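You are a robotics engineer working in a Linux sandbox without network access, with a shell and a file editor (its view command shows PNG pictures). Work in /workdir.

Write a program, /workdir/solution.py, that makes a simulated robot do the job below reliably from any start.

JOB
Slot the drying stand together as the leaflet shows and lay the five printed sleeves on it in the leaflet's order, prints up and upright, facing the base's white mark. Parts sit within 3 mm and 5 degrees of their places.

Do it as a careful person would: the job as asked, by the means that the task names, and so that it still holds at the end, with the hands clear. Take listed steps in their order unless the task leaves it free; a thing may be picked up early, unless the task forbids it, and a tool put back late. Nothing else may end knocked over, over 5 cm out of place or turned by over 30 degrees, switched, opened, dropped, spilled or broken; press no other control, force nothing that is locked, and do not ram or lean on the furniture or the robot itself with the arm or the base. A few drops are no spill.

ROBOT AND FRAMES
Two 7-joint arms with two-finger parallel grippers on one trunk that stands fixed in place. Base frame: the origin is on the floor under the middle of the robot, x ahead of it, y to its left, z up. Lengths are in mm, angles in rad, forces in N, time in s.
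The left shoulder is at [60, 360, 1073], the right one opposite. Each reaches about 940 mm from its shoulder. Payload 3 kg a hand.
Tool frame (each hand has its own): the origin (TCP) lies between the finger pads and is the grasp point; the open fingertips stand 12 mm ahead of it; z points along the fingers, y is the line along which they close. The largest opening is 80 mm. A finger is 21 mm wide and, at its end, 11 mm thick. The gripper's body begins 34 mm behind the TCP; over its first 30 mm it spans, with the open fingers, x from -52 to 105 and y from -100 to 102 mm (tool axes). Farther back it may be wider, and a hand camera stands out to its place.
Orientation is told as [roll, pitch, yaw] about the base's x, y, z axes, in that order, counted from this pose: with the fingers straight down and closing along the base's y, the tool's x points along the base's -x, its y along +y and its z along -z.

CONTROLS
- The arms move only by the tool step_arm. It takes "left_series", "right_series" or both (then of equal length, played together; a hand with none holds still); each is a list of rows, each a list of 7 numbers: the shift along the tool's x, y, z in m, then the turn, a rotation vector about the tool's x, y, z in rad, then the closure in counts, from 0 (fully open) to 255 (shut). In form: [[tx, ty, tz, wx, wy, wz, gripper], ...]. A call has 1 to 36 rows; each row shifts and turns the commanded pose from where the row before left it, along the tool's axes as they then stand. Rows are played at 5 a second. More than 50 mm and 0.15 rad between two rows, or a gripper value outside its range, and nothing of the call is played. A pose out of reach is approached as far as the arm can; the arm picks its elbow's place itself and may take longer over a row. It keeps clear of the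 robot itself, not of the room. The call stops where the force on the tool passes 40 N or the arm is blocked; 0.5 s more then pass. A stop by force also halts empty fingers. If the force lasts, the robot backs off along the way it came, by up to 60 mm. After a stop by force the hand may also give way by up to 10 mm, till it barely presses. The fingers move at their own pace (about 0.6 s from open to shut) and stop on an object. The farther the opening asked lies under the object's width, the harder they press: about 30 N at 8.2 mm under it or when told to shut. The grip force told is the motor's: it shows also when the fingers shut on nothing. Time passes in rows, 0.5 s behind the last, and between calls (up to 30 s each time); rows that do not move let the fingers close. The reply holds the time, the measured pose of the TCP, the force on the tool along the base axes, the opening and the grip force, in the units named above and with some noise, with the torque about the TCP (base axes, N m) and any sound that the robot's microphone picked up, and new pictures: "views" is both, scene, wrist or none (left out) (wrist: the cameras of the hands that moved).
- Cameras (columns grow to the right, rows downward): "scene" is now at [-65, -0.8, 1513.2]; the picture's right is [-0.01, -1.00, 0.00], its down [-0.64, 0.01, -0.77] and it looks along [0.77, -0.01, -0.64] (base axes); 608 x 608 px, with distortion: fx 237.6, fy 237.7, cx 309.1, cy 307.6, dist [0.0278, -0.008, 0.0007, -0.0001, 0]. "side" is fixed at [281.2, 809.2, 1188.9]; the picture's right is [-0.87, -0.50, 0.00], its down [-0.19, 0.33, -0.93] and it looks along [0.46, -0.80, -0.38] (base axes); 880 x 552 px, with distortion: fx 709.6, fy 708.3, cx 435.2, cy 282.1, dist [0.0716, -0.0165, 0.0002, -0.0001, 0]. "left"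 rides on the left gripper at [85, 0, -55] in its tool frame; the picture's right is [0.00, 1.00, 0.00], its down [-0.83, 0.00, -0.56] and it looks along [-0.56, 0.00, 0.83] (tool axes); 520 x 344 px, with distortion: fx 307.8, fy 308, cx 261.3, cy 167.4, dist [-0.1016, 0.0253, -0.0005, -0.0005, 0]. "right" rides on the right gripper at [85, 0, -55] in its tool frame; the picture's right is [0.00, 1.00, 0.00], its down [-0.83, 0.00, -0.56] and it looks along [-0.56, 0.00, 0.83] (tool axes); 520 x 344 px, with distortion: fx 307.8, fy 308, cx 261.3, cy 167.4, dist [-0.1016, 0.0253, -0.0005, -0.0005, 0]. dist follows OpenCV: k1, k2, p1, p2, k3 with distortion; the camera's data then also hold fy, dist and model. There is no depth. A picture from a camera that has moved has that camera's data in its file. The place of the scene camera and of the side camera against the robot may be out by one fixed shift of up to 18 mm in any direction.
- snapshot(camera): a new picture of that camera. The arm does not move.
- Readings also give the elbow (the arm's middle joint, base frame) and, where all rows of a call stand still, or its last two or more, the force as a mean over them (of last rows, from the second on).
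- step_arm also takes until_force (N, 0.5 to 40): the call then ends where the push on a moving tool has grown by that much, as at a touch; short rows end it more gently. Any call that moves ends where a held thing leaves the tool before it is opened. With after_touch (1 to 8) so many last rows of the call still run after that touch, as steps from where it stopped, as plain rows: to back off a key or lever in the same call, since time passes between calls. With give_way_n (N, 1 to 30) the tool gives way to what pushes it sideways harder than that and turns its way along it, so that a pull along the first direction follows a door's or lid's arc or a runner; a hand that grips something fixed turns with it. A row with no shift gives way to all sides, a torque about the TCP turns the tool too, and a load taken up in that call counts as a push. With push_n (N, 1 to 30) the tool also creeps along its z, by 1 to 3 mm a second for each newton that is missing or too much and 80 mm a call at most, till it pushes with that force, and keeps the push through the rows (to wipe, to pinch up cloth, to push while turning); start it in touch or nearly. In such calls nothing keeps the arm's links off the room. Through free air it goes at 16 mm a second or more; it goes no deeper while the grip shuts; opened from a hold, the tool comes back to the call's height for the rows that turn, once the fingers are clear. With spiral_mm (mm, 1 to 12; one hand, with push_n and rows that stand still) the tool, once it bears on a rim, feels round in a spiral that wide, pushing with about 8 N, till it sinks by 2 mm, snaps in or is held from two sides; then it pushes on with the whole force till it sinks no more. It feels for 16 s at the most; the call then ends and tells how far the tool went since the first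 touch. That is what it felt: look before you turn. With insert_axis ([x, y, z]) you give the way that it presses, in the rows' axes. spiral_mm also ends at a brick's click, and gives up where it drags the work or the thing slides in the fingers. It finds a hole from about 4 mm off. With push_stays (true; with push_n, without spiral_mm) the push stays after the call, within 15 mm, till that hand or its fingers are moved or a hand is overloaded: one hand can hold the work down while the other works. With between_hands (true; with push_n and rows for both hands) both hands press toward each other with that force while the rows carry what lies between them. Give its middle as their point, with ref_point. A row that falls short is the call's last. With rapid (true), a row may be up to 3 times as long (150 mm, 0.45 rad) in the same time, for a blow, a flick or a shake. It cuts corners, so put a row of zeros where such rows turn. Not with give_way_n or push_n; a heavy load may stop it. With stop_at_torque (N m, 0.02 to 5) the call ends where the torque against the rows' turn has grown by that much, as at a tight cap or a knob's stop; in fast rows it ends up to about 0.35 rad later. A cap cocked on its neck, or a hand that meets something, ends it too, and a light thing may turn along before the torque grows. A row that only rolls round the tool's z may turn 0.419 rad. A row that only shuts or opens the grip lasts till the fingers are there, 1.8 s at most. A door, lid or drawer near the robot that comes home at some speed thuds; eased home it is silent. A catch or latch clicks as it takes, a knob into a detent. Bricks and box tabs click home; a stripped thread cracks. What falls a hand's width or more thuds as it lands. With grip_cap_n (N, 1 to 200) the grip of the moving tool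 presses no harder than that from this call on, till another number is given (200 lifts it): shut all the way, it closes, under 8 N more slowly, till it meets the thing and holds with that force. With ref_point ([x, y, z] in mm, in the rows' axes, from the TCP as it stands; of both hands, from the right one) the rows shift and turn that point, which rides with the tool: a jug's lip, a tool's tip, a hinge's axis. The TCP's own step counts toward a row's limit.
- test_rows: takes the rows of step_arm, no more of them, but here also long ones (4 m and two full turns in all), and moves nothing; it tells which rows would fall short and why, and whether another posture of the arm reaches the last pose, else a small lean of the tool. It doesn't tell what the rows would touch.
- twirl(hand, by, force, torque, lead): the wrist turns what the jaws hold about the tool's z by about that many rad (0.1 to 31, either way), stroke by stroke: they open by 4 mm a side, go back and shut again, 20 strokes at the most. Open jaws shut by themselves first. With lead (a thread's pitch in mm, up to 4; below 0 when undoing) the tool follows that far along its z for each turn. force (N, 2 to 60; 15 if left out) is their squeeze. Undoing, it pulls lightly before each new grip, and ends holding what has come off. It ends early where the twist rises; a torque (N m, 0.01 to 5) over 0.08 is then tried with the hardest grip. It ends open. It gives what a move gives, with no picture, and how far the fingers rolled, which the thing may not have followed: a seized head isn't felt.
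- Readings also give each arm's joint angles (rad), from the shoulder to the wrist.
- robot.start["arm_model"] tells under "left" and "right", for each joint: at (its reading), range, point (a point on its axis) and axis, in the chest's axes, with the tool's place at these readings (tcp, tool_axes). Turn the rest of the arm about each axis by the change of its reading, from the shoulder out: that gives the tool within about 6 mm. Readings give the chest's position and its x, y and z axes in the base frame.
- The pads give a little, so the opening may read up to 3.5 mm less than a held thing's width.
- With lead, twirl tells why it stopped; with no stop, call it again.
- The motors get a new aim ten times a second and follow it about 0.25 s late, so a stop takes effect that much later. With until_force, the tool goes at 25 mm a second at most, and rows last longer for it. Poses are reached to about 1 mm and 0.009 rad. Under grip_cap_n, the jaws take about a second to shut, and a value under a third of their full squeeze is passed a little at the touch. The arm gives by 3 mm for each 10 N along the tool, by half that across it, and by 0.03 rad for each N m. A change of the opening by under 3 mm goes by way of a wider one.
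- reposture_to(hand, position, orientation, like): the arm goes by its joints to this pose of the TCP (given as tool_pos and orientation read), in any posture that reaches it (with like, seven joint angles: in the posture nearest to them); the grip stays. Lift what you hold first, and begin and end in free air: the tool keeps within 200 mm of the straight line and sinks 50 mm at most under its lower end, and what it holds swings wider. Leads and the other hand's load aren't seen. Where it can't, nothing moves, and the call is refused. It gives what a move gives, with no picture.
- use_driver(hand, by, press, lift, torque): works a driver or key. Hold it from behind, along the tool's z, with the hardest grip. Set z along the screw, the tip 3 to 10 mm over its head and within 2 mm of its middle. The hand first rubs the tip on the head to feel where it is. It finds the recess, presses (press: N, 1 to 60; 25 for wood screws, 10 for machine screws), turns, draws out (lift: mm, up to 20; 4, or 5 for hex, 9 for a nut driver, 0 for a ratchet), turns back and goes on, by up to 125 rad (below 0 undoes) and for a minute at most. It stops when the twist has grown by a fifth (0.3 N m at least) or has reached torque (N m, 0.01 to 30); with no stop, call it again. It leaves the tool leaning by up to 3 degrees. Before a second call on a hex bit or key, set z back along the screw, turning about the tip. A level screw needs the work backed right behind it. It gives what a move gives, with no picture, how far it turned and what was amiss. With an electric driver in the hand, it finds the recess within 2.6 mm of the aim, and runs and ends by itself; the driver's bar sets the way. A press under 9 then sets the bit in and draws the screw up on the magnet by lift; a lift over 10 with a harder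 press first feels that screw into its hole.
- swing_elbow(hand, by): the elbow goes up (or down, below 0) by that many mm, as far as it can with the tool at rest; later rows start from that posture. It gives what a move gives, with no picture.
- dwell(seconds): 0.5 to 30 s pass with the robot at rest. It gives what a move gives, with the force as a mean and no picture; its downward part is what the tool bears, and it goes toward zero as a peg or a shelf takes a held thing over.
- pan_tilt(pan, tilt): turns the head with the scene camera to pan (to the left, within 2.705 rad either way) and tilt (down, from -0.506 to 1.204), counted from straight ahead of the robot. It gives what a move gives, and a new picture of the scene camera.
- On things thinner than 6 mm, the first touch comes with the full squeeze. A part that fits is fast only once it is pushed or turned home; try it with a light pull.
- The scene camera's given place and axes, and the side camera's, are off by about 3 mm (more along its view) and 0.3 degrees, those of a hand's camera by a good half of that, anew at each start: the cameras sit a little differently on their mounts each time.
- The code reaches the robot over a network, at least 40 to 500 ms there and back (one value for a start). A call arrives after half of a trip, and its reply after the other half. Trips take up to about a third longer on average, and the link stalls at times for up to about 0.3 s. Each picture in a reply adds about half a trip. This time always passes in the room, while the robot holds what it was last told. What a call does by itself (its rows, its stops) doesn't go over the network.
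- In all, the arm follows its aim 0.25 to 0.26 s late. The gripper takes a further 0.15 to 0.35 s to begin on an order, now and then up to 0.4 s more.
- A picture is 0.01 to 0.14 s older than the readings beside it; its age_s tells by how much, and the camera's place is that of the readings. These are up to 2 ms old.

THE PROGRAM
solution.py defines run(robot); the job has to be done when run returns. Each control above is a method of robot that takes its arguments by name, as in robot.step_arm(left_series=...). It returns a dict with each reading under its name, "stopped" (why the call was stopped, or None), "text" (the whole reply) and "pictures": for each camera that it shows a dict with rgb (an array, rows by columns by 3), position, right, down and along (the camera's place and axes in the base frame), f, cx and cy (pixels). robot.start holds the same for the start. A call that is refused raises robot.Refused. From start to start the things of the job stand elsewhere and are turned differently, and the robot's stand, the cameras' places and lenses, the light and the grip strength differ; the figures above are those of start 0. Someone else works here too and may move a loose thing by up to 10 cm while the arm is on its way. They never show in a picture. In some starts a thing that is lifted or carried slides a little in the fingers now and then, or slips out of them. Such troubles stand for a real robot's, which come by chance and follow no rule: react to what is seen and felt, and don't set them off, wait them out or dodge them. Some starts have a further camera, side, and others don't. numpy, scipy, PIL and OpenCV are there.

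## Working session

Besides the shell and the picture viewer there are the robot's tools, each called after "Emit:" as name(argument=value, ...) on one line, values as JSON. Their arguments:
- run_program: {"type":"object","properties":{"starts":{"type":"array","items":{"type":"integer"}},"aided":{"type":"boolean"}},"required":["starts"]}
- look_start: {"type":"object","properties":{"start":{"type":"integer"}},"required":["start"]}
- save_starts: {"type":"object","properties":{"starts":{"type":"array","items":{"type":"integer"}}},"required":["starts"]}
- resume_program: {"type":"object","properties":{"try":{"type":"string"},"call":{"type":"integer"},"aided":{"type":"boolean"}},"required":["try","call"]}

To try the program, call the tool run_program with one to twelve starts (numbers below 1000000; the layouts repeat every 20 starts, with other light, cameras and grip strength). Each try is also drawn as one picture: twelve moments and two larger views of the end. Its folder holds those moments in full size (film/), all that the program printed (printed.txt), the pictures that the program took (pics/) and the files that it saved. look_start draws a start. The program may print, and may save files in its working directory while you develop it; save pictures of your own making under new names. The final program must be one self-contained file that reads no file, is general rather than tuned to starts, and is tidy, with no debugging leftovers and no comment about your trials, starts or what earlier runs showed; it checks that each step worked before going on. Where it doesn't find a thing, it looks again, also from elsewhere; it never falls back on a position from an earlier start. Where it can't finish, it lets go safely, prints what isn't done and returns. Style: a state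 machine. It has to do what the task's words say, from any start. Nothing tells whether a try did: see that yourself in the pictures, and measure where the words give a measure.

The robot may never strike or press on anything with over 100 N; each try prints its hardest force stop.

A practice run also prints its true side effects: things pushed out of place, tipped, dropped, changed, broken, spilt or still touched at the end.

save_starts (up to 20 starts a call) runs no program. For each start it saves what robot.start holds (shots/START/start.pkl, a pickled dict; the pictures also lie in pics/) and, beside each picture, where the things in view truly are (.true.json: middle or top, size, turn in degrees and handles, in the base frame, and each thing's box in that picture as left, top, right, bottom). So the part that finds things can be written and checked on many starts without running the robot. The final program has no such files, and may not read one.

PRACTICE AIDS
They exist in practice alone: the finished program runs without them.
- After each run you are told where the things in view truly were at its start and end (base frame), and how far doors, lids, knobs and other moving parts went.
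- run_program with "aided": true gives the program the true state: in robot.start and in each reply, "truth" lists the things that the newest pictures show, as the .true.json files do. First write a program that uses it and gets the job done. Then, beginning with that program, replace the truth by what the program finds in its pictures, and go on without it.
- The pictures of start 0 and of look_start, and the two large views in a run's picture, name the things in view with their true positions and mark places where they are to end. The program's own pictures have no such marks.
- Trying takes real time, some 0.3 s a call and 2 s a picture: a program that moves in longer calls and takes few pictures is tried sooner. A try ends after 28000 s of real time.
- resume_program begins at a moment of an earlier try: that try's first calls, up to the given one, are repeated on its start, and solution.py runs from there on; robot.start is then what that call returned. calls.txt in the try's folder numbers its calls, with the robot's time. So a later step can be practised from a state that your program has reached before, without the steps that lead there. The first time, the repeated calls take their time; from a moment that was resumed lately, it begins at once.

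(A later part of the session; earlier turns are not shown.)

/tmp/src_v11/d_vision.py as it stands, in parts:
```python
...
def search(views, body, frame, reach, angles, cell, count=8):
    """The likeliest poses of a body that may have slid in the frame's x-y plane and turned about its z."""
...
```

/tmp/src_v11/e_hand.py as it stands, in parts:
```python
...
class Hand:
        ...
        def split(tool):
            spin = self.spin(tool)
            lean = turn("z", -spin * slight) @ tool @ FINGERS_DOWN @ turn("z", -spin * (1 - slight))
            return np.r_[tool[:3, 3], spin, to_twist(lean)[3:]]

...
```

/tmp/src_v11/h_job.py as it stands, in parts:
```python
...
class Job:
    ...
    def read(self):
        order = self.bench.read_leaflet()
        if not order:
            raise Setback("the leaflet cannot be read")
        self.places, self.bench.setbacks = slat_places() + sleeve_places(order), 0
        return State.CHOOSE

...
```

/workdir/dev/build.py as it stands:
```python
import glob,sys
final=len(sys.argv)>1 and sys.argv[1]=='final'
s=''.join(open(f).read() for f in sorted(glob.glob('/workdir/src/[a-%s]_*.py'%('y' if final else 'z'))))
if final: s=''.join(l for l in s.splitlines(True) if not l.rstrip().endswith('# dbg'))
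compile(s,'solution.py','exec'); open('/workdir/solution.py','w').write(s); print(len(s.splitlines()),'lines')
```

View /tmp/s201.jpg

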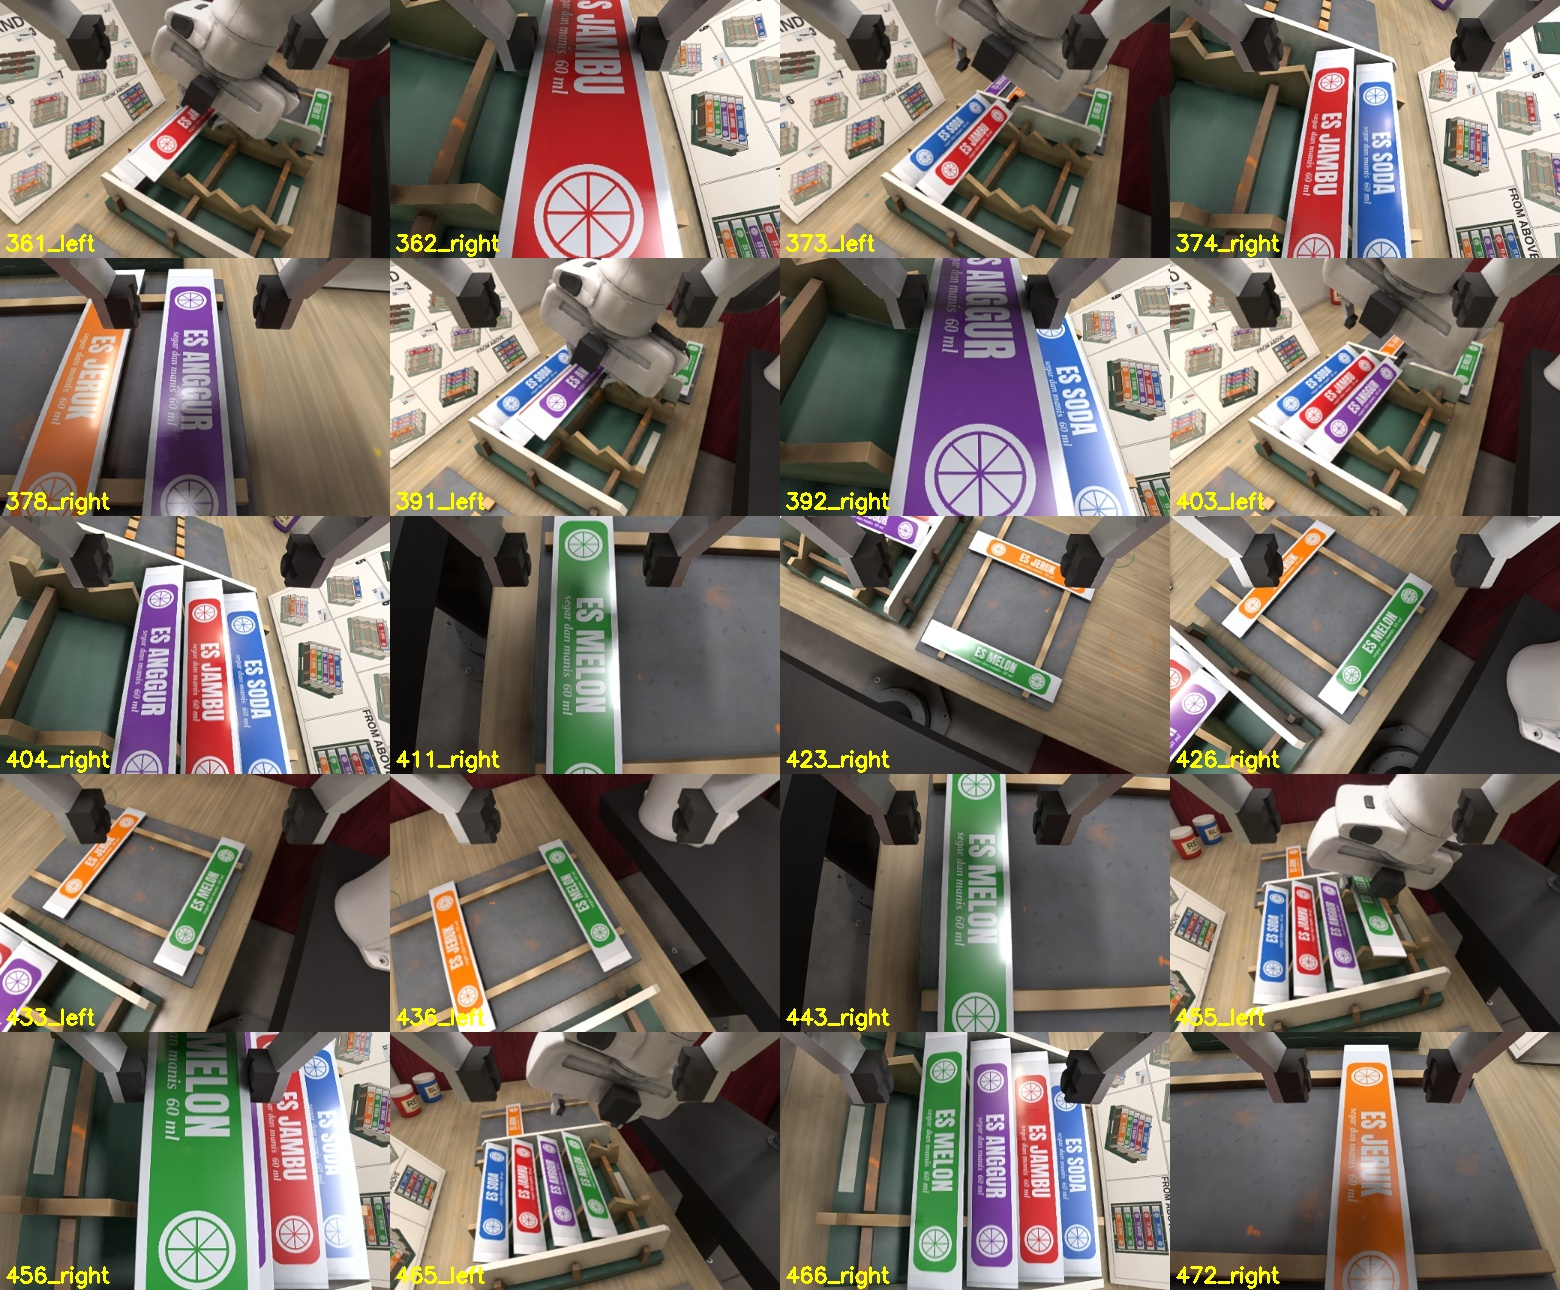

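```bash
cd /workdir && python3 - <<'E'
import glob,re
n=0
for f in sorted(glob.glob('runs/0[234]*/log.txt')):
    st=''; L=open(f).read().split('\n'); n+=1
    for i,l in enumerate(L):
        if re.match(r'[A-Z_]+ ',l): st=l
        if re.search(r'#\d+ (left|right)',l) and 'stopped' in l and 'as was asked' not in l and 'left the' not in l and 'held thing' not in l:
            print(f[5:17],st[:22],'|',re.sub(r'\s+',' ',l)[:60],'...',l[l.index('F['):][:170])
print(n)
E
```

```text
020_start45/ SEAT bearer call=99 t= |  #105 left n=3 to [486.6 110.4 802.8] err [ 0. 1.2 -9.9] [ 0 ... F[0.6, -0.7, 1.2] open 8.2 g43.3 {'push_n': 10, 'spiral_mm': 2.5, 'insert_axis': [0.008999878500492194, 0.013998975693497444, 0.9998615058429386]} stopped in row 3 (left 
020_start45/ SEAT bearer call=181 t |  #189 left n=3 to [387.8 112.5 804.3] err [ -1.2 0.3 -11.3]  ... F[1.2, -0.2, -1.0] open 8.2 g43.3 {'push_n': 10, 'spiral_mm': 2.5, 'insert_axis': [0.001999998666667056, -0.006999928833592393, 0.9999735001497081]} stopped in row 3 (lef
020_start46/ SEAT guard call=351 t= |  #355 left n=3 to [695. 131.8 829.5] err [-3. 0.5 -9.3] [-0. ... F[-0.4, 0.7, -1.4] open 8.9 g37.8 {'push_n': 10, 'spiral_mm': 2.5, 'insert_axis': [1.2243714966485426e-16, 0.003999989333341865, 0.9999920000106666]} stopped in row 3 (le
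021_start48/ SEAT rail call=347 t=6 |  #352 left n=3 to [585.9 8.2 834.1] err [ -0.8 0.4 -14.4] [  ... F[0.3, -0.1, -0.2] open 8.8 g30.7 {'push_n': 10, 'spiral_mm': 2.5, 'insert_axis': [0.0019999986666670547, -0.001999994666670932, 0.9999960000053333]} stopped in row 3 (le
021_start49/ SEAT bearer call=168 t |  #172 left n=3 to [498. -45.3 804.7] err [ -0.3 0.2 -11.6] [ ... F[-0.2, -0.9, -1.3] open 8.2 g28.0 {'push_n': 10, 'spiral_mm': 2.5, 'insert_axis': [0.0049999791666928296, -0.004999916667083332, 0.9999750002083326]} stopped in row 3 (l
021_start49/ SEAT bearer call=243 t |  #249 right n=3 to [400.9 -96.9 812.5] err [ 0. -1.8 -10.7]  ... F[-1.2, -1.5, 1.3] open 8.4 g27.9 {'push_n': 10, 'spiral_mm': 2.5, 'insert_axis': [0.0009999998333334633, 0.0089998740005532, 0.9999590002936658]} stopped in row 3 (right
021_start49/ SEAT guard call=424 t= |  #431 left n=3 to [488.3 84.9 836. ] err [ -0.5 0. -14.7] [0 ... F[-0.3, -0.1, 0.6] open 8.9 g27.7 {'push_n': 10, 'spiral_mm': 2.5, 'insert_axis': [1.2285596221377614e-16, 0.008999878500492076, 0.9999595002733744]} stopped in row 3 (le
022_start100 SEAT bearer call=96 t= |  #101 left n=3 to [730.5 -8.9 803.3] err [ -0.7 -0.1 -10. ]  ... F[-0.4, -0.1, -0.2] open 8.0 g37.9 {'push_n': 10, 'spiral_mm': 2.5, 'insert_axis': [-0.004999979166692585, 0.020998194053873976, 0.9997670108854404]} stopped in row 3 (le
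022_start101 SEAT bearer call=144 t |  #151 left n=3 to [358.4 40.9 808.4] err [ 0.2 0.8 -9.2] [0. ... F[-0.5, -0.4, 0.1] open 8.5 g29.8 {'push_n': 10, 'spiral_mm': 2.5, 'insert_axis': [0.00499997916669283, -0.015999117351021292, 0.9998595043566477]} stopped in row 3 (left
022_start105 SEAT bearer call=113 t |  #119 left n=3 to [486.4 113.4 801.7] err [-0.1 -0.1 -8.2] [ ... F[-0.1, -0.7, 1.0] open 8.7 g27.9 {'push_n': 10, 'spiral_mm': 2.5, 'insert_axis': [0.013999542671148633, 0.006999256850280214, 0.9998775041016487]} stopped in row 3 (left
022_start109 SEAT bearer call=136 t |  #140 left n=3 to [399.1 -52.3 805.3] err [ -1.6 0. -11.9] [ ... F[-0.5, -1.1, 0.4] open 8.5 g23.1 {'push_n': 10, 'spiral_mm': 2.5, 'insert_axis': [0.006999942833473513, -1.5204369782456722e-19, 0.9999755001000413]} stopped in row 3 (l
023_start100 SEAT bearer call=100 t |  #105 left n=3 to [730.1 -10.7 805.4] err [ -0.1 2.2 -11.7]  ... F[-0.2, -1.0, 0.1] open 8.4 g38.2 {'push_n': 10, 'spiral_mm': 2.5, 'insert_axis': [-0.002999995500001903, 0.01799894702018096, 0.9998335051063076]} stopped in row 3 (left
023_start110 SEAT guard call=216 t= |  #220 left n=3 to [593.2 13.5 832.5] err [ -2.2 0.3 -11. ] [ ... F[0.0, 0.6, 0.2] open 9.1 g33.1 {'push_n': 10, 'spiral_mm': 2.5, 'insert_axis': [-0.004999979166692586, 0.005999889000671049, 0.9999695003050405]} stopped in row 3 (left 
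023_start112 SEAT bearer call=74 t= |  #78 left n=3 to [691.3 153.2 801.1] err [-1.2 0.3 -9.3] [ 0 ... F[0.2, -0.8, 1.7] open 8.3 g25.8 {'push_n': 10, 'spiral_mm': 2.5, 'insert_axis': [0.01399954267114863, 0.006999256850280214, 0.9998775041016487]} stopped in row 3 (left h
023_start113 SEAT bearer call=142 t |  #150 left n=3 to [457.8 -12.9 804.3] err [ -2. 0.2 -11.5] [ ... F[-0.7, 0.7, -0.6] open 8.5 g32.9 {'push_n': 10, 'spiral_mm': 2.5, 'insert_axis': [0.0049999791666928296, -0.01599911735102129, 0.9998595043566476]} stopped in row 3 (lef
023_start113 SEAT rail call=285 t=5 |  #290 right n=3 to [516.4 61.9 835.4] err [ -0.7 -2. -14.1]  ... F[0.4, 0.1, 0.4] open 8.5 g32.7 {'push_n': 10, 'spiral_mm': 2.5, 'insert_axis': [0.0029999955000021465, -0.001999989666679683, 0.9999935000130415]} stopped in row 3 (righ
023_start114 SEAT bearer call=141 t |  #147 left n=3 to [416.6 3.2 802.2] err [ 0. 0.7 -9.5] [ 1.4 ... F[-0.4, 0.2, 0.6] open 8.2 g35.4 {'push_n': 10, 'spiral_mm': 2.5, 'insert_axis': [0.009999833334166791, -0.015998517382870673, 0.9998220095471191]} stopped in row 3 (left
023_start115 SEAT rail call=171 t=2 |  #177 left n=3 to [503.1 -9.1 834.9] err [ -0.8 -0.3 -13.9]  ... F[0.3, -0.3, -0.1] open 8.4 g43.2 {'push_n': 10, 'spiral_mm': 2.5, 'insert_axis': [-0.008999878500491951, 0.004999776668903322, 0.9999470008056615]} stopped in row 3 (lef
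023_start115 SEAT guard call=226 t= |  #234 left n=3 to [483.9 -74.3 835.8] err [ -1.5 1.8 -14.7]  ... F[1.3, 0.9, -1.0] open 8.6 g43.3 {'push_n': 10, 'spiral_mm': 2.5, 'insert_axis': [0.003999989333341989, 0.004999939166912708, 0.999979500136708]} stopped in row 3 (left h
023_start116 SEAT bearer call=85 t= |  #89 left n=3 to [570. 65.3 801.6] err [-0.8 1. -9.7] [ 1.43 ... F[-0.2, 0.1, 1.9] open 8.7 g23.3 {'push_n': 10, 'spiral_mm': 2.5, 'insert_axis': [0.008999878500492199, 0.006999659337702239, 0.999935001365655]} stopped in row 3 (left h
023_start118 SEAT rail call=169 t=2 |  #175 left n=3 to [554. -10.1 830.9] err [ -0.9 0.7 -10.6] [ ... F[-0.2, -0.8, 1.9] open 8.6 g20.6 {'push_n': 10, 'spiral_mm': 2.5, 'insert_axis': [0.001999998666667055, -0.004999969166737707, 0.999985500051708]} stopped in row 3 (left
024_start100 SEAT bearer call=96 t= |  #102 left n=3 to [728.3 -6.4 803.1] err [-0.7 0.4 -9.6] [-0 ... F[0.8, -0.1, 1.9] open 8.1 g38.0 {'push_n': 10, 'spiral_mm': 2.5, 'insert_axis': [-0.003999989333341745, 0.016999045185230627, 0.9998475046466455]} stopped in row 3 (left
024_start120 SEAT bearer call=69 t= |  #76 left n=3 to [736.8 90.9 801.6] err [-0.1 -0.1 -8.9] [-0 ... F[0.8, -0.8, -0.8] open 8.2 g32.6 {'push_n': 10, 'spiral_mm': 2.5, 'insert_axis': [0.0019999986666670556, 0.018998818856266274, 0.9998175057916321]} stopped in row 3 (lef
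024_start120 SEAT bearer call=120 t |  #126 left n=3 to [ 725.6 -108.7 805.5] err [ -2.7 -0.7 -12. ... F[0.9, 0.3, 2.5] open 8.4 g33.0 {'push_n': 10, 'spiral_mm': 2.5, 'insert_axis': [0.24546564089523118, 0.018417592366213587, 0.969230319083821]} stopped in row 3 (left han
024_start120 SEAT rail call=149 t=2 |  #157 left n=3 to [662.8 12. 834.6] err [ -0.9 0.4 -14.4] [  ... F[0.4, -0.3, -0.1] open 8.9 g33.2 {'push_n': 10, 'spiral_mm': 2.5, 'insert_axis': [-0.0019999986666668092, 0.0069999288335923894, 0.9999735001497078]} stopped in row 3 (l
024_start130 SEAT guard call=223 t= |  #230 left n=3 to [598. 280.3 828.6] err [-1.6 -0.7 -7.2] [  ... F[0.3, -0.2, 1.3] open 8.7 g21.8 {'push_n': 10, 'spiral_mm': 2.5, 'insert_axis': [0.006999942833473513, 0.008999658004369172, 0.9999350013656549]} stopped in row 3 (left 
024_start140 SEAT rail call=203 t=3 |  #208 left n=3 to [662.3 16.7 831.7] err [ -0.7 0.7 -10.4] [ ... F[0.2, 0.3, 0.9] open 8.3 g39.4 {'push_n': 10, 'spiral_mm': 2.5, 'insert_axis': [0.0049999791666928296, 0.002999958000136399, 0.9999830000856664]} stopped in row 3 (left 
025_start40/ SEAT bearer call=174 t |  #179 left n=3 to [732.1 -9.6 802. ] err [-0.6 0.6 -9.4] [-0 ... F[0.3, 0.9, 2.1] open 8.4 g29.5 {'push_n': 10, 'spiral_mm': 2.5, 'insert_axis': [0.003999989333341987, 0.004999939166912706, 0.9999795001367078]} stopped in row 3 (left h
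025_start43/ SEAT bearer call=101 t |  #105 left n=3 to [698.8 -51.1 806. ] err [-0.7 1. -9.7] [ 0 ... F[-0.5, 1.0, 0.4] open 8.8 g23.7 {'push_n': 10, 'spiral_mm': 2.5, 'insert_axis': [0.01699918117849885, 0.003999411348803193, 0.9998475046466454]} stopped in row 3 (left h
025_start43/ SEAT bearer call=259 t |  #267 left n=3 to [598. -66.8 803.2] err [ -0.5 1.2 -10. ] [ ... F[0.2, -0.5, 2.4] open 8.7 g24.3 {'push_n': 10, 'spiral_mm': 2.5, 'insert_axis': [0.00999983333416679, 0.004999729169817691, 0.9999375010677006]} stopped in row 3 (left h
025_start43/ SEAT bearer call=289 t |  #293 left n=3 to [497.1 -49.7 805.9] err [ 0.8 1.4 -11.9] [ ... F[0.6, -0.2, 0.0] open 8.4 g24.2 {'push_n': 10, 'spiral_mm': 2.5, 'insert_axis': [0.0029999955000021465, 0.01099972866904412, 0.9999350008856613]} stopped in row 3 (left 
025_start50/ SEAT rail call=446 t=7 |  #452 right n=3 to [659.5 76.1 834.2] err [ 0.2 -0.1 -14.3]  ... F[0.1, -1.5, 0.1] open 8.4 g34.2 {'push_n': 10, 'spiral_mm': 2.5, 'insert_axis': [-0.12765076088614863, 0.0029754530729278715, 0.9918147155210988]} stopped in row 3 (righ
025_start52/ SEAT rail call=331 t=6 |  #337 left n=3 to [508.7 84.7 827.9] err [ -3.6 -0.3 -10.2]  ... F[-0.1, 0.7, 1.8] open 8.6 g33.0 {'push_n': 10, 'spiral_mm': 2.5, 'insert_axis': [0.1563558122752479, 4.994552589110966e-19, 0.9877007947590948]} stopped in row 3 (left h
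025_start55/ SEAT bearer call=343 t |  #347 right n=3 to [382.9 -3.9 808. ] err [ -1.2 -0.6 -11.7] ... F[0.4, 0.5, -0.3] open 8.7 g23.8 {'push_n': 10, 'spiral_mm': 2.5, 'insert_axis': [0.05097789437503249, 0.011984109758840969, 0.9986278763375154]} stopped in row 3 (right 
025_start58/ SEAT guard call=459 t= |  #465 left n=3 to [576.5 192.4 834.7] err [ -2.4 -0.6 -14.2] ... F[0.8, 0.0, 1.3] open 8.7 g42.8 {'push_n': 10, 'spiral_mm': 2.5, 'insert_axis': [-0.001999998666666811, 0.0009999978333343415, 0.9999975000017084]} stopped in row 3 (left
026_start142 SEAT bearer call=143 t |  #147 left n=3 to [403.9 106.1 804.3] err [ -1.7 -1.7 -11.7] ... F[-0.1, 1.1, 0.8] open 8.4 g37.0 {'push_n': 10, 'spiral_mm': 2.5, 'insert_axis': [0.00499997916669283, -0.001999973666735684, 0.9999855000517084]} stopped in row 3 (left 
026_start143 SEAT rail call=189 t=3 |  #194 left n=3 to [ 614.9 -120.7 834.2] err [ -1. 1.1 -13.6] ... F[-0.6, -0.3, 0.3] open 8.4 g41.9 {'push_n': 10, 'spiral_mm': 2.5, 'insert_axis': [-0.001999998666666811, 0.006999928833592392, 0.999973500149708]} stopped in row 3 (left
026_start144 SEAT bearer call=78 t= |  #83 left n=3 to [771.5 107.7 799.6] err [-1.7 1.5 -0.3] [-0 ... F[0.5, 0.9, 0.2] open 8.5 g28.8 {'push_n': 10, 'spiral_mm': 2.5, 'insert_axis': [0.004999979166692829, 0.015999117351021285, 0.9998595043566475]} stopped in row 3 (left h
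026_start145 SEAT bearer call=140 t |  #145 left n=3 to [387.1 112.9 803.4] err [ -1.4 -0.6 -11.2] ... F[-3.1, -1.2, 0.3] open 8.5 g36.0 {'push_n': 10, 'spiral_mm': 2.5, 'insert_axis': [0.008999878500492194, -0.009999428343650325, 0.9999095027150088]} stopped in row 3 (lef
026_start148 SEAT bearer call=139 t |  #144 left n=3 to [464.1 -54.1 800.6] err [-0.2 -0.1 -8.3] [ ... F[-0.9, -0.1, 1.0] open 8.3 g21.6 {'push_n': 10, 'spiral_mm': 2.5, 'insert_axis': [0.012999633836427552, -0.018997251473172466, 0.9997350218715878]} stopped in row 3 (lef
026_start149 SEAT bearer call=118 t |  #123 left n=3 to [498. -46.4 800.6] err [-2. 0.1 -8.3] [ 0. ... F[0.4, -0.5, -0.8] open 8.2 g41.0 {'push_n': 10, 'spiral_mm': 2.5, 'insert_axis': [0.003999989333341989, 0.009999753335606655, 0.9999420008273279]} stopped in row 3 (left
027_start152 SEAT bearer call=108 t |  #112 left n=3 to [591.2 154.8 802.4] err [-0.9 -1.1 -9.5] [ ... F[0.5, -0.7, 0.1] open 8.4 g36.6 {'push_n': 10, 'spiral_mm': 2.5, 'insert_axis': [0.002999995500002149, 0.008999838001069196, 0.9999550004589981]} stopped in row 3 (left 
027_start153 SEAT bearer call=132 t |  #136 left n=3 to [457.3 -12.8 804.2] err [ -1.6 -0.6 -11.8] ... F[0.1, -0.1, -1.3] open 8.3 g26.8 {'push_n': 10, 'spiral_mm': 2.5, 'insert_axis': [-0.0019999986666668114, -0.009999813334506662, 0.9999480005173311]} stopped in row 3 (l
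027_start153 SEAT rail call=157 t=3 |  #164 left n=3 to [569.5 64.6 834.4] err [ -2.1 -0.2 -13.8]  ... F[1.7, 0.4, 0.1] open 8.6 g27.7 {'push_n': 10, 'spiral_mm': 2.5, 'insert_axis': [-0.003999989333341743, 0.0069998868340053885, 0.9999675003067069]} stopped in row 3 (left
027_start154 SEAT guard call=300 t= |  #304 left n=3 to [ 509.8 -135.7 835.2] err [ -0.4 0.6 -14.6 ... F[-0.5, 0.6, 0.1] open 8.8 g27.9 {'push_n': 10, 'spiral_mm': 2.5, 'insert_axis': [-0.001999998666666811, 0.0019999946666709326, 0.9999960000053333]} stopped in row 3 (lef
027_start159 SEAT rail call=178 t=2 |  #184 left n=3 to [515.9 173.2 834.8] err [ 0.2 0.2 -14.1] [ ... F[-0.5, -0.2, -0.9] open 8.4 g30.9 {'push_n': 10, 'spiral_mm': 2.5, 'insert_axis': [-0.003999989333341744, 0.016999045185230623, 0.9998475046466453]} stopped in row 3 (le
027_start159 SEAT guard call=233 t= |  #241 left n=3 to [497.6 237.2 830.9] err [ -1. -0.3 -10.3]  ... F[-0.3, -0.2, 1.2] open 8.9 g30.9 {'push_n': 10, 'spiral_mm': 2.5, 'insert_axis': [-0.002999995500001904, 0.008999838001069198, 0.9999550004589978]} stopped in row 3 (lef
031_start151 SEAT rail call=168 t=2 |  #172 left n=3 to [579.3 167.1 834.4] err [ -2.2 -0.9 -13.6] ... F[-0.5, 0.2, 0.9] open 8.0 g28.3 {'push_n': 10, 'spiral_mm': 2.5, 'insert_axis': [-0.003999989333341744, 0.004999939166912709, 0.999979500136708]} stopped in row 3 (left 
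031_start167 SEAT guard call=205 t= |  #213 left n=3 to [592. 69.7 834.8] err [ -1.1 1.4 -13.8] [- ... F[-0.5, -1.0, 0.6] open 8.7 g35.9 {'push_n': 10, 'spiral_mm': 2.5, 'insert_axis': [0.001999998666667056, 0.006999928833592391, 0.9999735001497078]} stopped in row 3 (left
036_start178 SEAT bearer call=115 t |  #119 left n=3 to [573.9 60.1 801.9] err [-0.6 -0.5 -8.6] [- ... F[0.0, -0.2, 1.8] open 8.5 g24.8 {'push_n': 10, 'spiral_mm': 2.5, 'insert_axis': [-0.004999979166692585, 0.006999855334370262, 0.9999630004323311]} stopped in row 3 (left
036_start178 SEAT guard call=224 t= |  #232 left n=3 to [577.3 192.3 835.3] err [ -0.7 0. -14.3] [ ... F[0.8, -0.1, 1.0] open 8.8 g24.7 {'push_n': 10, 'spiral_mm': 2.5, 'insert_axis': [-0.0019999986666668105, 0.004999969166737709, 0.999985500051708]} stopped in row 3 (left
036_start178 PICK orange call=631 t |  #636 left n=5 to [541.7 319.5 763.5] err [-1.1 -0.2 7.3] [  ... F[-1.4, -0.4, 1.1] open 53.0 g0.0 {'until_force': 5} stopped in row 4 (left hand): the force on the tool passed its limit at 40 N (the readings are from after the stop); 
036_start180 SEAT bearer call=121 t |  #125 left n=3 to [730.9 -9.9 802.6] err [-0.9 0.6 -9.6] [-0 ... F[1.9, -0.6, -0.6] open 8.5 g26.2 {'push_n': 10, 'spiral_mm': 2.5, 'insert_axis': [0.002999995500002147, 7.08363121657479e-19, 0.9999955000033748]} stopped in row 3 (left
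037_start162 SEAT bearer call=83 t= |  #91 left n=3 to [603. 105.9 801.4] err [-2.7 0.8 -7.8] [-0. ... F[0.6, 1.0, 0.8] open 8.4 g24.7 {'push_n': 10, 'spiral_mm': 2.5, 'insert_axis': [0.011999712002073717, 0.008999230517015896, 0.9998875040533154]} stopped in row 3 (left h
037_start162 SEAT bearer call=138 t |  #146 left n=3 to [401.8 104.2 801.6] err [-0.4 0.6 -9.8] [  ... F[0.2, -0.2, -0.4] open 8.3 g25.0 {'push_n': 10, 'spiral_mm': 2.5, 'insert_axis': [0.013999542671148632, 0.01499796758546141, 0.9997895147346284]} stopped in row 3 (left 
037_start162 SEAT guard call=246 t= |  #252 left n=3 to [503.6 -28.7 834.3] err [ -0.8 0.5 -14.5]  ... F[0.0, -0.4, 1.1] open 8.7 g24.9 {'push_n': 10, 'spiral_mm': 2.5, 'insert_axis': [-0.004999979166692585, -0.0019999736667356822, 0.999985500051708]} stopped in row 3 (lef
037_start163 SEAT bearer call=83 t= |  #87 left n=3 to [698.4 -52.2 803.3] err [ 1.2 -0.5 -8.7] [  ... F[-0.3, -0.2, 0.7] open 8.3 g39.0 {'push_n': 10, 'spiral_mm': 2.5, 'insert_axis': [0.012999633836427545, 3.40903215753458e-19, 0.9999155011900346]} stopped in row 3 (left
037_start167 CARRY blue call=348 t= |  #354 left n=10 to [ 560. 66.7 1065.4] err [-23.8 29.8 -0.8] ... F[-0.3, 0.1, -1.4] open 80.0 g0.0  stopped in row 10 (left hand): the arm was blocked (arm near the other arm); the commanded pose is now the measured one  
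038_start160 SEAT bearer call=165 t |  #169 left n=3 to [ 718.4 -108.5 802. ] err [-1.6 1.3 -9.3]  ... F[-0.8, 0.6, 1.8] open 8.2 g39.3 {'push_n': 10, 'spiral_mm': 2.5, 'insert_axis': [-0.11275967065626107, -0.00894247989212252, 0.9935820493179566]} stopped in row 3 (left 
038_start161 SEAT bearer call=171 t |  #176 left n=3 to [358.8 55.1 802.3] err [-0.5 1.1 -9.8] [ 1 ... F[-0.1, -2.1, 1.9] open 8.5 g24.3 {'push_n': 10, 'spiral_mm': 2.5, 'insert_axis': [-0.0019999986666668097, -0.010999756168459753, 0.9999375007317047]} stopped in row 3 (l
038_start165 SEAT rail call=218 t=3 |  #222 left n=3 to [504.8 182.9 830.8] err [ -0.5 -0.3 -10.6] ... F[0.6, -0.1, -0.3] open 8.7 g20.2 {'push_n': 10, 'spiral_mm': 2.5, 'insert_axis': [-0.0019999986666668105, 0.00699992883359239, 0.999973500149708]} stopped in row 3 (left
038_start168 SEAT bearer call=196 t |  #201 left n=3 to [464.1 -55.4 805.6] err [-0.3 0.4 -9.3] [  ... F[-0.4, 0.1, 1.1] open 8.4 g39.2 {'push_n': 10, 'spiral_mm': 2.5, 'insert_axis': [0.006999942833473511, -0.008999658004369174, 0.9999350013656547]} stopped in row 3 (left
038_start174 SEAT bearer call=138 t |  #142 left n=3 to [417.6 2.2 804.6] err [ -1.3 1.2 -11.7] [- ... F[0.1, -0.1, 2.2] open 8.4 g41.0 {'push_n': 10, 'spiral_mm': 2.5, 'insert_axis': [0.006999942833473516, -0.013999199683753603, 0.9998775041016488]} stopped in row 3 (left
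038_start174 SEAT guard call=242 t= |  #246 left n=3 to [526.3 130.6 835.7] err [ -1.4 -0.3 -14.2] ... F[0.6, 0.2, -0.3] open 8.6 g40.9 {'push_n': 10, 'spiral_mm': 2.5, 'insert_axis': [0.0049999791666928296, 0.008999766002245188, 0.9999470008056613]} stopped in row 3 (left
039_start162 SEAT bearer call=83 t= |  #91 left n=3 to [602.8 106.1 803.1] err [-0.1 0.5 -8.6] [ 1 ... F[-0.4, -0.5, 0.4] open 8.5 g25.3 {'push_n': 10, 'spiral_mm': 2.5, 'insert_axis': [0.011999712002073717, 0.006999438843637302, 0.9999035027280091]} stopped in row 3 (left
039_start173 SEAT bearer call=143 t |  #150 left n=3 to [456.9 -13.6 806.4] err [ -1.1 1.5 -10.6]  ... F[0.1, -0.2, 0.3] open 8.2 g24.4 {'push_n': 10, 'spiral_mm': 2.5, 'insert_axis': [0.002999995500002149, -0.0029999820000323994, 0.9999910000269998]} stopped in row 3 (lef
039_start175 SEAT bearer call=140 t |  #148 left n=3 to [381. 57.1 804.2] err [ -1.3 -0.1 -11.4] [ ... F[-0.3, 0.4, 2.3] open 8.1 g23.9 {'push_n': 10, 'spiral_mm': 2.5, 'insert_axis': [0.0019999986666670556, -0.00699992883359239, 0.999973500149708]} stopped in row 3 (left 
039_start176 SEAT bearer call=117 t |  #122 left n=3 to [467.9 62.2 804.5] err [ 1.8 0.3 -11.3] [  ... F[0.3, -0.6, 0.1] open 8.0 g40.3 {'push_n': 10, 'spiral_mm': 2.5, 'insert_axis': [0.006999942833473515, 0.006999771335574257, 0.9999510008003284]} stopped in row 3 (left 
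039_start176 SEAT bearer call=145 t |  #150 left n=3 to [369.1 60.3 802.3] err [-0.2 0.9 -9.5] [-0 ... F[-0.3, -0.5, -0.2] open 8.3 g40.5 {'push_n': 10, 'spiral_mm': 2.5, 'insert_axis': [0.0019999986666670543, -0.018998818856266274, 0.9998175057916318]} stopped in row 3 (l
041_start161 SHOVE guard call=350 t |  #354 left n=6 to [427.4 409.7 779.9] err [-8.5 -0.1 0.1] [  ... F[0.4, 0.6, -0.2] open 0.5 g0.8 {'push_n': 4, 'insert_axis': [1.2221552222174076e-16, 0.004999979166692707, 0.9999875000260418]} stopped in row 5 (left hand): the force o
041_start161 SHOVE guard call=408 t |  #412 left n=6 to [413. 405.9 780.1] err [-0.9 9.9 -0.3] [-0 ... F[-2.1, -0.8, 7.7] open 0.0 g0.1 {'push_n': 4, 'insert_axis': [-0.006999942833473271, -9.230445849819736e-20, 0.9999755001000417]} stopped in row 4 (left hand): the force
041_start161 SHOVE guard call=464 t |  #469 left n=11 to [424.9 419.3 780.1] err [-7.1 0.3 0. ] [  ... F[0.1, 1.2, -0.3] open 9.4 g1.7 {'push_n': 4, 'insert_axis': [0.0019999986666670556, -0.004999969166737707, 0.9999855000517083]} stopped in row 10 (left hand): the force 
041_start166 SEAT bearer call=112 t |  #116 left n=3 to [687.7 -1.3 802.5] err [-3.2 -0.5 -9.4] [- ... F[-1.2, -0.3, 0.9] open 8.0 g43.7 {'push_n': 10, 'spiral_mm': 2.5, 'insert_axis': [0.002999995500002147, 0.01599924534519737, 0.9998675033100056]} stopped in row 3 (left 
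041_start175 SEAT rail call=195 t=3 |  #201 left n=3 to [497.6 131.1 830.2] err [ -0.3 -1.1 -10.2] ... F[-0.2, 0.3, 0.0] open 8.4 g24.0 {'push_n': 10, 'spiral_mm': 2.5, 'insert_axis': [1.228574410717694e-16, 0.008999878500492076, 0.9999595002733744]} stopped in row 3 (left
041_start175 SEAT guard call=250 t= |  #258 left n=3 to [475.3 192.4 832.5] err [ -1.3 -0.1 -11.4] ... F[-1.3, -0.4, 0.6] open 8.7 g23.8 {'push_n': 10, 'spiral_mm': 2.5, 'insert_axis': [-0.004999979166692585, 0.0019999736667356805, 0.9999855000517083]} stopped in row 3 (le
041_start179 SEAT bearer call=110 t |  #115 left n=3 to [595.9 102.2 802.5] err [-2. -0.4 -9.7] [- ... F[1.4, -0.1, 0.4] open 8.5 g39.8 {'push_n': 10, 'spiral_mm': 2.5, 'insert_axis': [1.2225174100900748e-16, 0.009999833334166666, 0.9999500004166655]} stopped in row 3 (lef
043_start164 SEAT bearer call=200 t |  #205 left n=3 to [571.7 100.4 798.9] err [-0.7 -0.6 -6.9] [ ... F[-0.1, -1.6, 1.5] open 8.6 g20.4 {'push_n': 10, 'spiral_mm': 2.5, 'insert_axis': [0.01099977816800888, 0.006999519341202205, 0.9999150021923099]} stopped in row 3 (left 
043_start181 SEAT bearer call=162 t |  #166 right n=3 to [460. 87.5 802.9] err [ -0.3 -1.5 -10.4]  ... F[-0.3, -0.2, 2.9] open 8.4 g30.8 {'push_n': 10, 'spiral_mm': 2.5, 'insert_axis': [-0.12566686854972914, -4.596093512437188e-18, 0.9920724964179308]} stopped in row 3 (ri
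043_start182 SEAT rail call=261 t=4 |  #265 left n=3 to [521.8 174.9 833.9] err [ -1.1 -1. -14. ]  ... F[0.3, 0.8, -0.7] open 8.5 g21.2 {'push_n': 10, 'spiral_mm': 2.5, 'insert_axis': [1.2108829274771899e-16, 0.009999833334166664, 0.9999500004166654]} stopped in row 3 (lef
043_start184 SEAT rail call=266 t=4 |  #272 left n=3 to [592. 29.9 835.6] err [ -1. 0. -14.5] [-0. ... F[-0.9, 0.7, 0.6] open 8.7 g31.2 {'push_n': 10, 'spiral_mm': 2.5, 'insert_axis': [0.009999833334166791, 0.003999789335541858, 0.9999420008273282]} stopped in row 3 (left 
043_start187 SEAT bearer call=84 t= |  #89 left n=3 to [689.4 -65.4 808.1] err [-1.2 1. -9.1] [-0. ... F[1.6, 0.7, -0.6] open 8.1 g32.9 {'push_n': 10, 'spiral_mm': 2.5, 'insert_axis': [1.2248023401983436e-16, 0.008999878500492072, 0.9999595002733741]} stopped in row 3 (lef
043_start187 SEAT bearer call=224 t |  #229 right n=3 to [589.4 -63. 801.8] err [ 0. -1.8 -8.6] [  ... F[-0.4, -0.5, 0.3] open 8.5 g32.8 {'push_n': 10, 'spiral_mm': 2.5, 'insert_axis': [1.2289448364165434e-16, -0.013999542671148512, 0.9999020016006562]} stopped in row 3 (r
043_start187 SEAT bearer call=277 t |  #281 left n=3 to [489.4 -62.8 803.5] err [ -0.3 0.4 -10. ]  ... F[1.7, -0.2, -0.4] open 8.5 g32.5 {'push_n': 10, 'spiral_mm': 2.5, 'insert_axis': [0.0019999986666670543, 0.011999688002657587, 0.9999260010086607]} stopped in row 3 (lef
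043_start187 SEAT rail call=330 t=6 |  #335 left n=3 to [ 606.9 -135.2 835.1] err [ -0.7 0.7 -14.5 ... F[0.4, 0.1, -0.3] open 8.8 g33.1 {'push_n': 10, 'spiral_mm': 2.5, 'insert_axis': [0.0009999998333334642, 0.015999309342413406, 0.9998715027946835]} stopped in row 3 (left
044_start183 SEAT bearer call=245 t |  #251 left n=3 to [497.4 -47.8 805.5] err [-0.1 0.9 -9.8] [  ... F[0.0, 0.1, -0.1] open 8.4 g25.9 {'push_n': 10, 'spiral_mm': 2.5, 'insert_axis': [0.006999942833473512, -0.00899965800436917, 0.999935001365655]} stopped in row 3 (left h
044_start187 SEAT bearer call=109 t |  #114 left n=3 to [689.6 -64.7 800.5] err [-1.5 2. -8. ] [-0 ... F[-0.7, 0.8, 2.0] open 8.2 g33.0 {'push_n': 10, 'spiral_mm': 2.5, 'insert_axis': [0.00499997916669283, 0.0029999580001363988, 0.9999830000856664]} stopped in row 3 (left 
044_start188 SEAT bearer call=325 t |  #331 left n=3 to [465.8 -57.5 804.2] err [ -2.1 0.4 -11.4]  ... F[-0.6, 0.4, 0.4] open 8.2 g30.1 {'push_n': 10, 'spiral_mm': 2.5, 'insert_axis': [0.004999979166692829, -0.010999640671068104, 0.9999270013923216]} stopped in row 3 (left
044_start188 SEAT guard call=507 t= |  #515 left n=3 to [ 563.3 -192.4 835.3] err [ -0.9 1. -13.9] ... F[1.6, 0.2, -0.3] open 8.8 g30.3 {'push_n': 10, 'spiral_mm': 2.5, 'insert_axis': [-0.0019999986666668114, 0.006999928833592392, 0.9999735001497079]} stopped in row 3 (lef
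044_start189 PICK guard call=436 t= |  #440 left n=10 to [464.2 419.9 765.4] err [ 1.3 -0.4 5.5] [ ... F[-0.5, -0.3, -0.4] open 64.8 g0.1 {'until_force': 5} stopped in row 10 (left hand): the force on the tool passed its limit at 40 N (the readings are from after the stop)
044_start190 SEAT bearer call=198 t |  #202 left n=3 to [494.4 150.1 800.7] err [-2.5 2.4 -8.9] [- ... F[1.1, -0.6, -0.8] open 8.2 g36.4 {'push_n': 10, 'spiral_mm': 2.5, 'insert_axis': [0.003999989333341988, -0.010999690169900739, 0.9999315011047004]} stopped in row 3 (lef
044_start191 SEAT bearer call=246 t |  #252 left n=3 to [464.9 92.2 802.5] err [ 0.5 -0.2 -9.5] [- ... F[-0.5, 0.5, -0.2] open 8.1 g44.5 {'push_n': 10, 'spiral_mm': 2.5, 'insert_axis': [0.001999998666667056, 0.008999860500741072, 0.9999575003550402]} stopped in row 3 (left
045_start160 SEAT bearer call=278 t |  #283 left n=3 to [754.7 89.2 802.1] err [-0.9 -0.4 -9.9] [  ... F[-0.7, 0.1, -0.4] open 8.5 g39.8 {'push_n': 10, 'spiral_mm': 2.5, 'insert_axis': [-0.1197122072889192, 0.01191341770341795, 0.9927371544898672]} stopped in row 3 (left h
045_start189 SEAT bearer call=111 t |  #119 left n=3 to [596.2 -37.8 804.5] err [ 1.9 -0.7 -11.1]  ... F[0.6, -0.8, 0.1] open 8.1 g42.3 {'push_n': 10, 'spiral_mm': 2.5, 'insert_axis': [0.006999942833473516, 0.006999771335574257, 0.9999510008003282]} stopped in row 3 (left 
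045_start189 SEAT bearer call=196 t |  #201 left n=3 to [398.2 -53.3 804.8] err [-0.1 0. -9.3] [ 0 ... F[0.2, 0.1, 0.3] open 8.2 g42.2 {'push_n': 10, 'spiral_mm': 2.5, 'insert_axis': [0.006999942833473514, -0.009999588339250375, 0.9999255017416915]} stopped in row 3 (left 
045_start189 SEAT guard call=350 t= |  #358 left n=3 to [ 506.5 -179.7 835.8] err [ 0.4 0.5 -14.5] ... F[0.3, 0.9, 0.7] open 8.6 g41.7 {'push_n': 10, 'spiral_mm': 2.5, 'insert_axis': [-0.0019999986666668105, -0.003999981333365867, 0.9999900000273334]} stopped in row 3 (lef
045_start192 SEAT bearer call=134 t |  #140 left n=3 to [590.7 153.5 801.9] err [-0.4 0.2 -9.2] [- ... F[1.5, -1.1, -0.7] open 8.6 g29.1 {'push_n': 10, 'spiral_mm': 2.5, 'insert_axis': [0.0019999986666670556, 0.009999813334506662, 0.999948000517331]} stopped in row 3 (left
045_start193 SEAT bearer call=111 t |  #117 left n=3 to [656.2 -0.3 802.9] err [-0.7 0.5 -9.4] [ 0 ... F[0.2, -0.6, 0.9] open 8.4 g29.3 {'push_n': 10, 'spiral_mm': 2.5, 'insert_axis': [0.002999995500002147, 0.011999658003410083, 0.9999235011913666]} stopped in row 3 (left 
045_start193 SEAT bearer call=164 t |  #171 left n=3 to [456.1 -13.6 803. ] err [-0. 0.8 -9.3] [0. ... F[-0.4, -0.3, -1.0] open 8.4 g28.8 {'push_n': 10, 'spiral_mm': 2.5, 'insert_axis': [0.013999542671148637, -0.008998996526804737, 0.9998615058429388]} stopped in row 3 (le
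045_start195 SHOVE guard call=462 t |  #466 left n=10 to [462.5 551.9 761. ] err [ -0.3 -22.4 -0.2 ... F[-0.4, -1.5, -0.3] open 0.0 g0.1 {'push_n': 4, 'insert_axis': [0.001999998666667055, -0.001999994666670934, 0.9999960000053334]} stopped in row 5 (left hand): the force 
045_start196 SEAT bearer call=167 t |  #175 left n=3 to [469.4 65.6 800.6] err [-0.3 0.4 -8.6] [ 1 ... F[1.2, -1.3, 0.3] open 8.1 g31.0 {'push_n': 10, 'spiral_mm': 2.5, 'insert_axis': [0.008999878500492197, 0.01199922601701792, 0.9998875040533154]} stopped in row 3 (left h
045_start196 SEAT bearer call=198 t |  #204 left n=3 to [368.7 60. 802.4] err [ 0.2 0.6 -9.7] [1.0 ... F[-0.3, -0.5, 1.3] open 8.5 g31.2 {'push_n': 10, 'spiral_mm': 2.5, 'insert_axis': [0.001999998666667057, -0.008999860500741075, 0.9999575003550404]} stopped in row 3 (lef
045_start196 SEAT guard call=367 t= |  #374 left n=3 to [470.5 -69.3 831.2] err [ 0.7 0.7 -10.6] [ ... F[0.7, 0.2, 0.9] open 8.7 g31.4 {'push_n': 10, 'spiral_mm': 2.5, 'insert_axis': [1.2253764168423861e-16, 0.0019999986666669333, 0.9999980000006667]} stopped in row 3 (lef
137
```

```bash
cd /workdir && python3 dev/build.py final && awk 'length>120' solution.py; grep -n "debug\|dbg\|truth\|open(" solution.py; python3 -c "import solution" && cp solution.py /tmp/final_047.py && cp -r src /tmp/src_v12; diff /tmp/final_046.py solution.py
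```

```text
2068 lines
192c192
< PRINT_MIDDLE = 8.0
---
> PRINT_MIDDLE = 7.5
194c194
<     [(-92, 17.8 * side), (92, 17.8 * side)], [(100.1 * side, -9), (100.1 * side, 9)], circle(79 * side, 0, 14))])
---
>     [(-92, 17.8 * side), (92, 17.8 * side)], [(100 * side, -9), (100 * side, 9)], circle(78.8 * side, 0, 14.1))])
```

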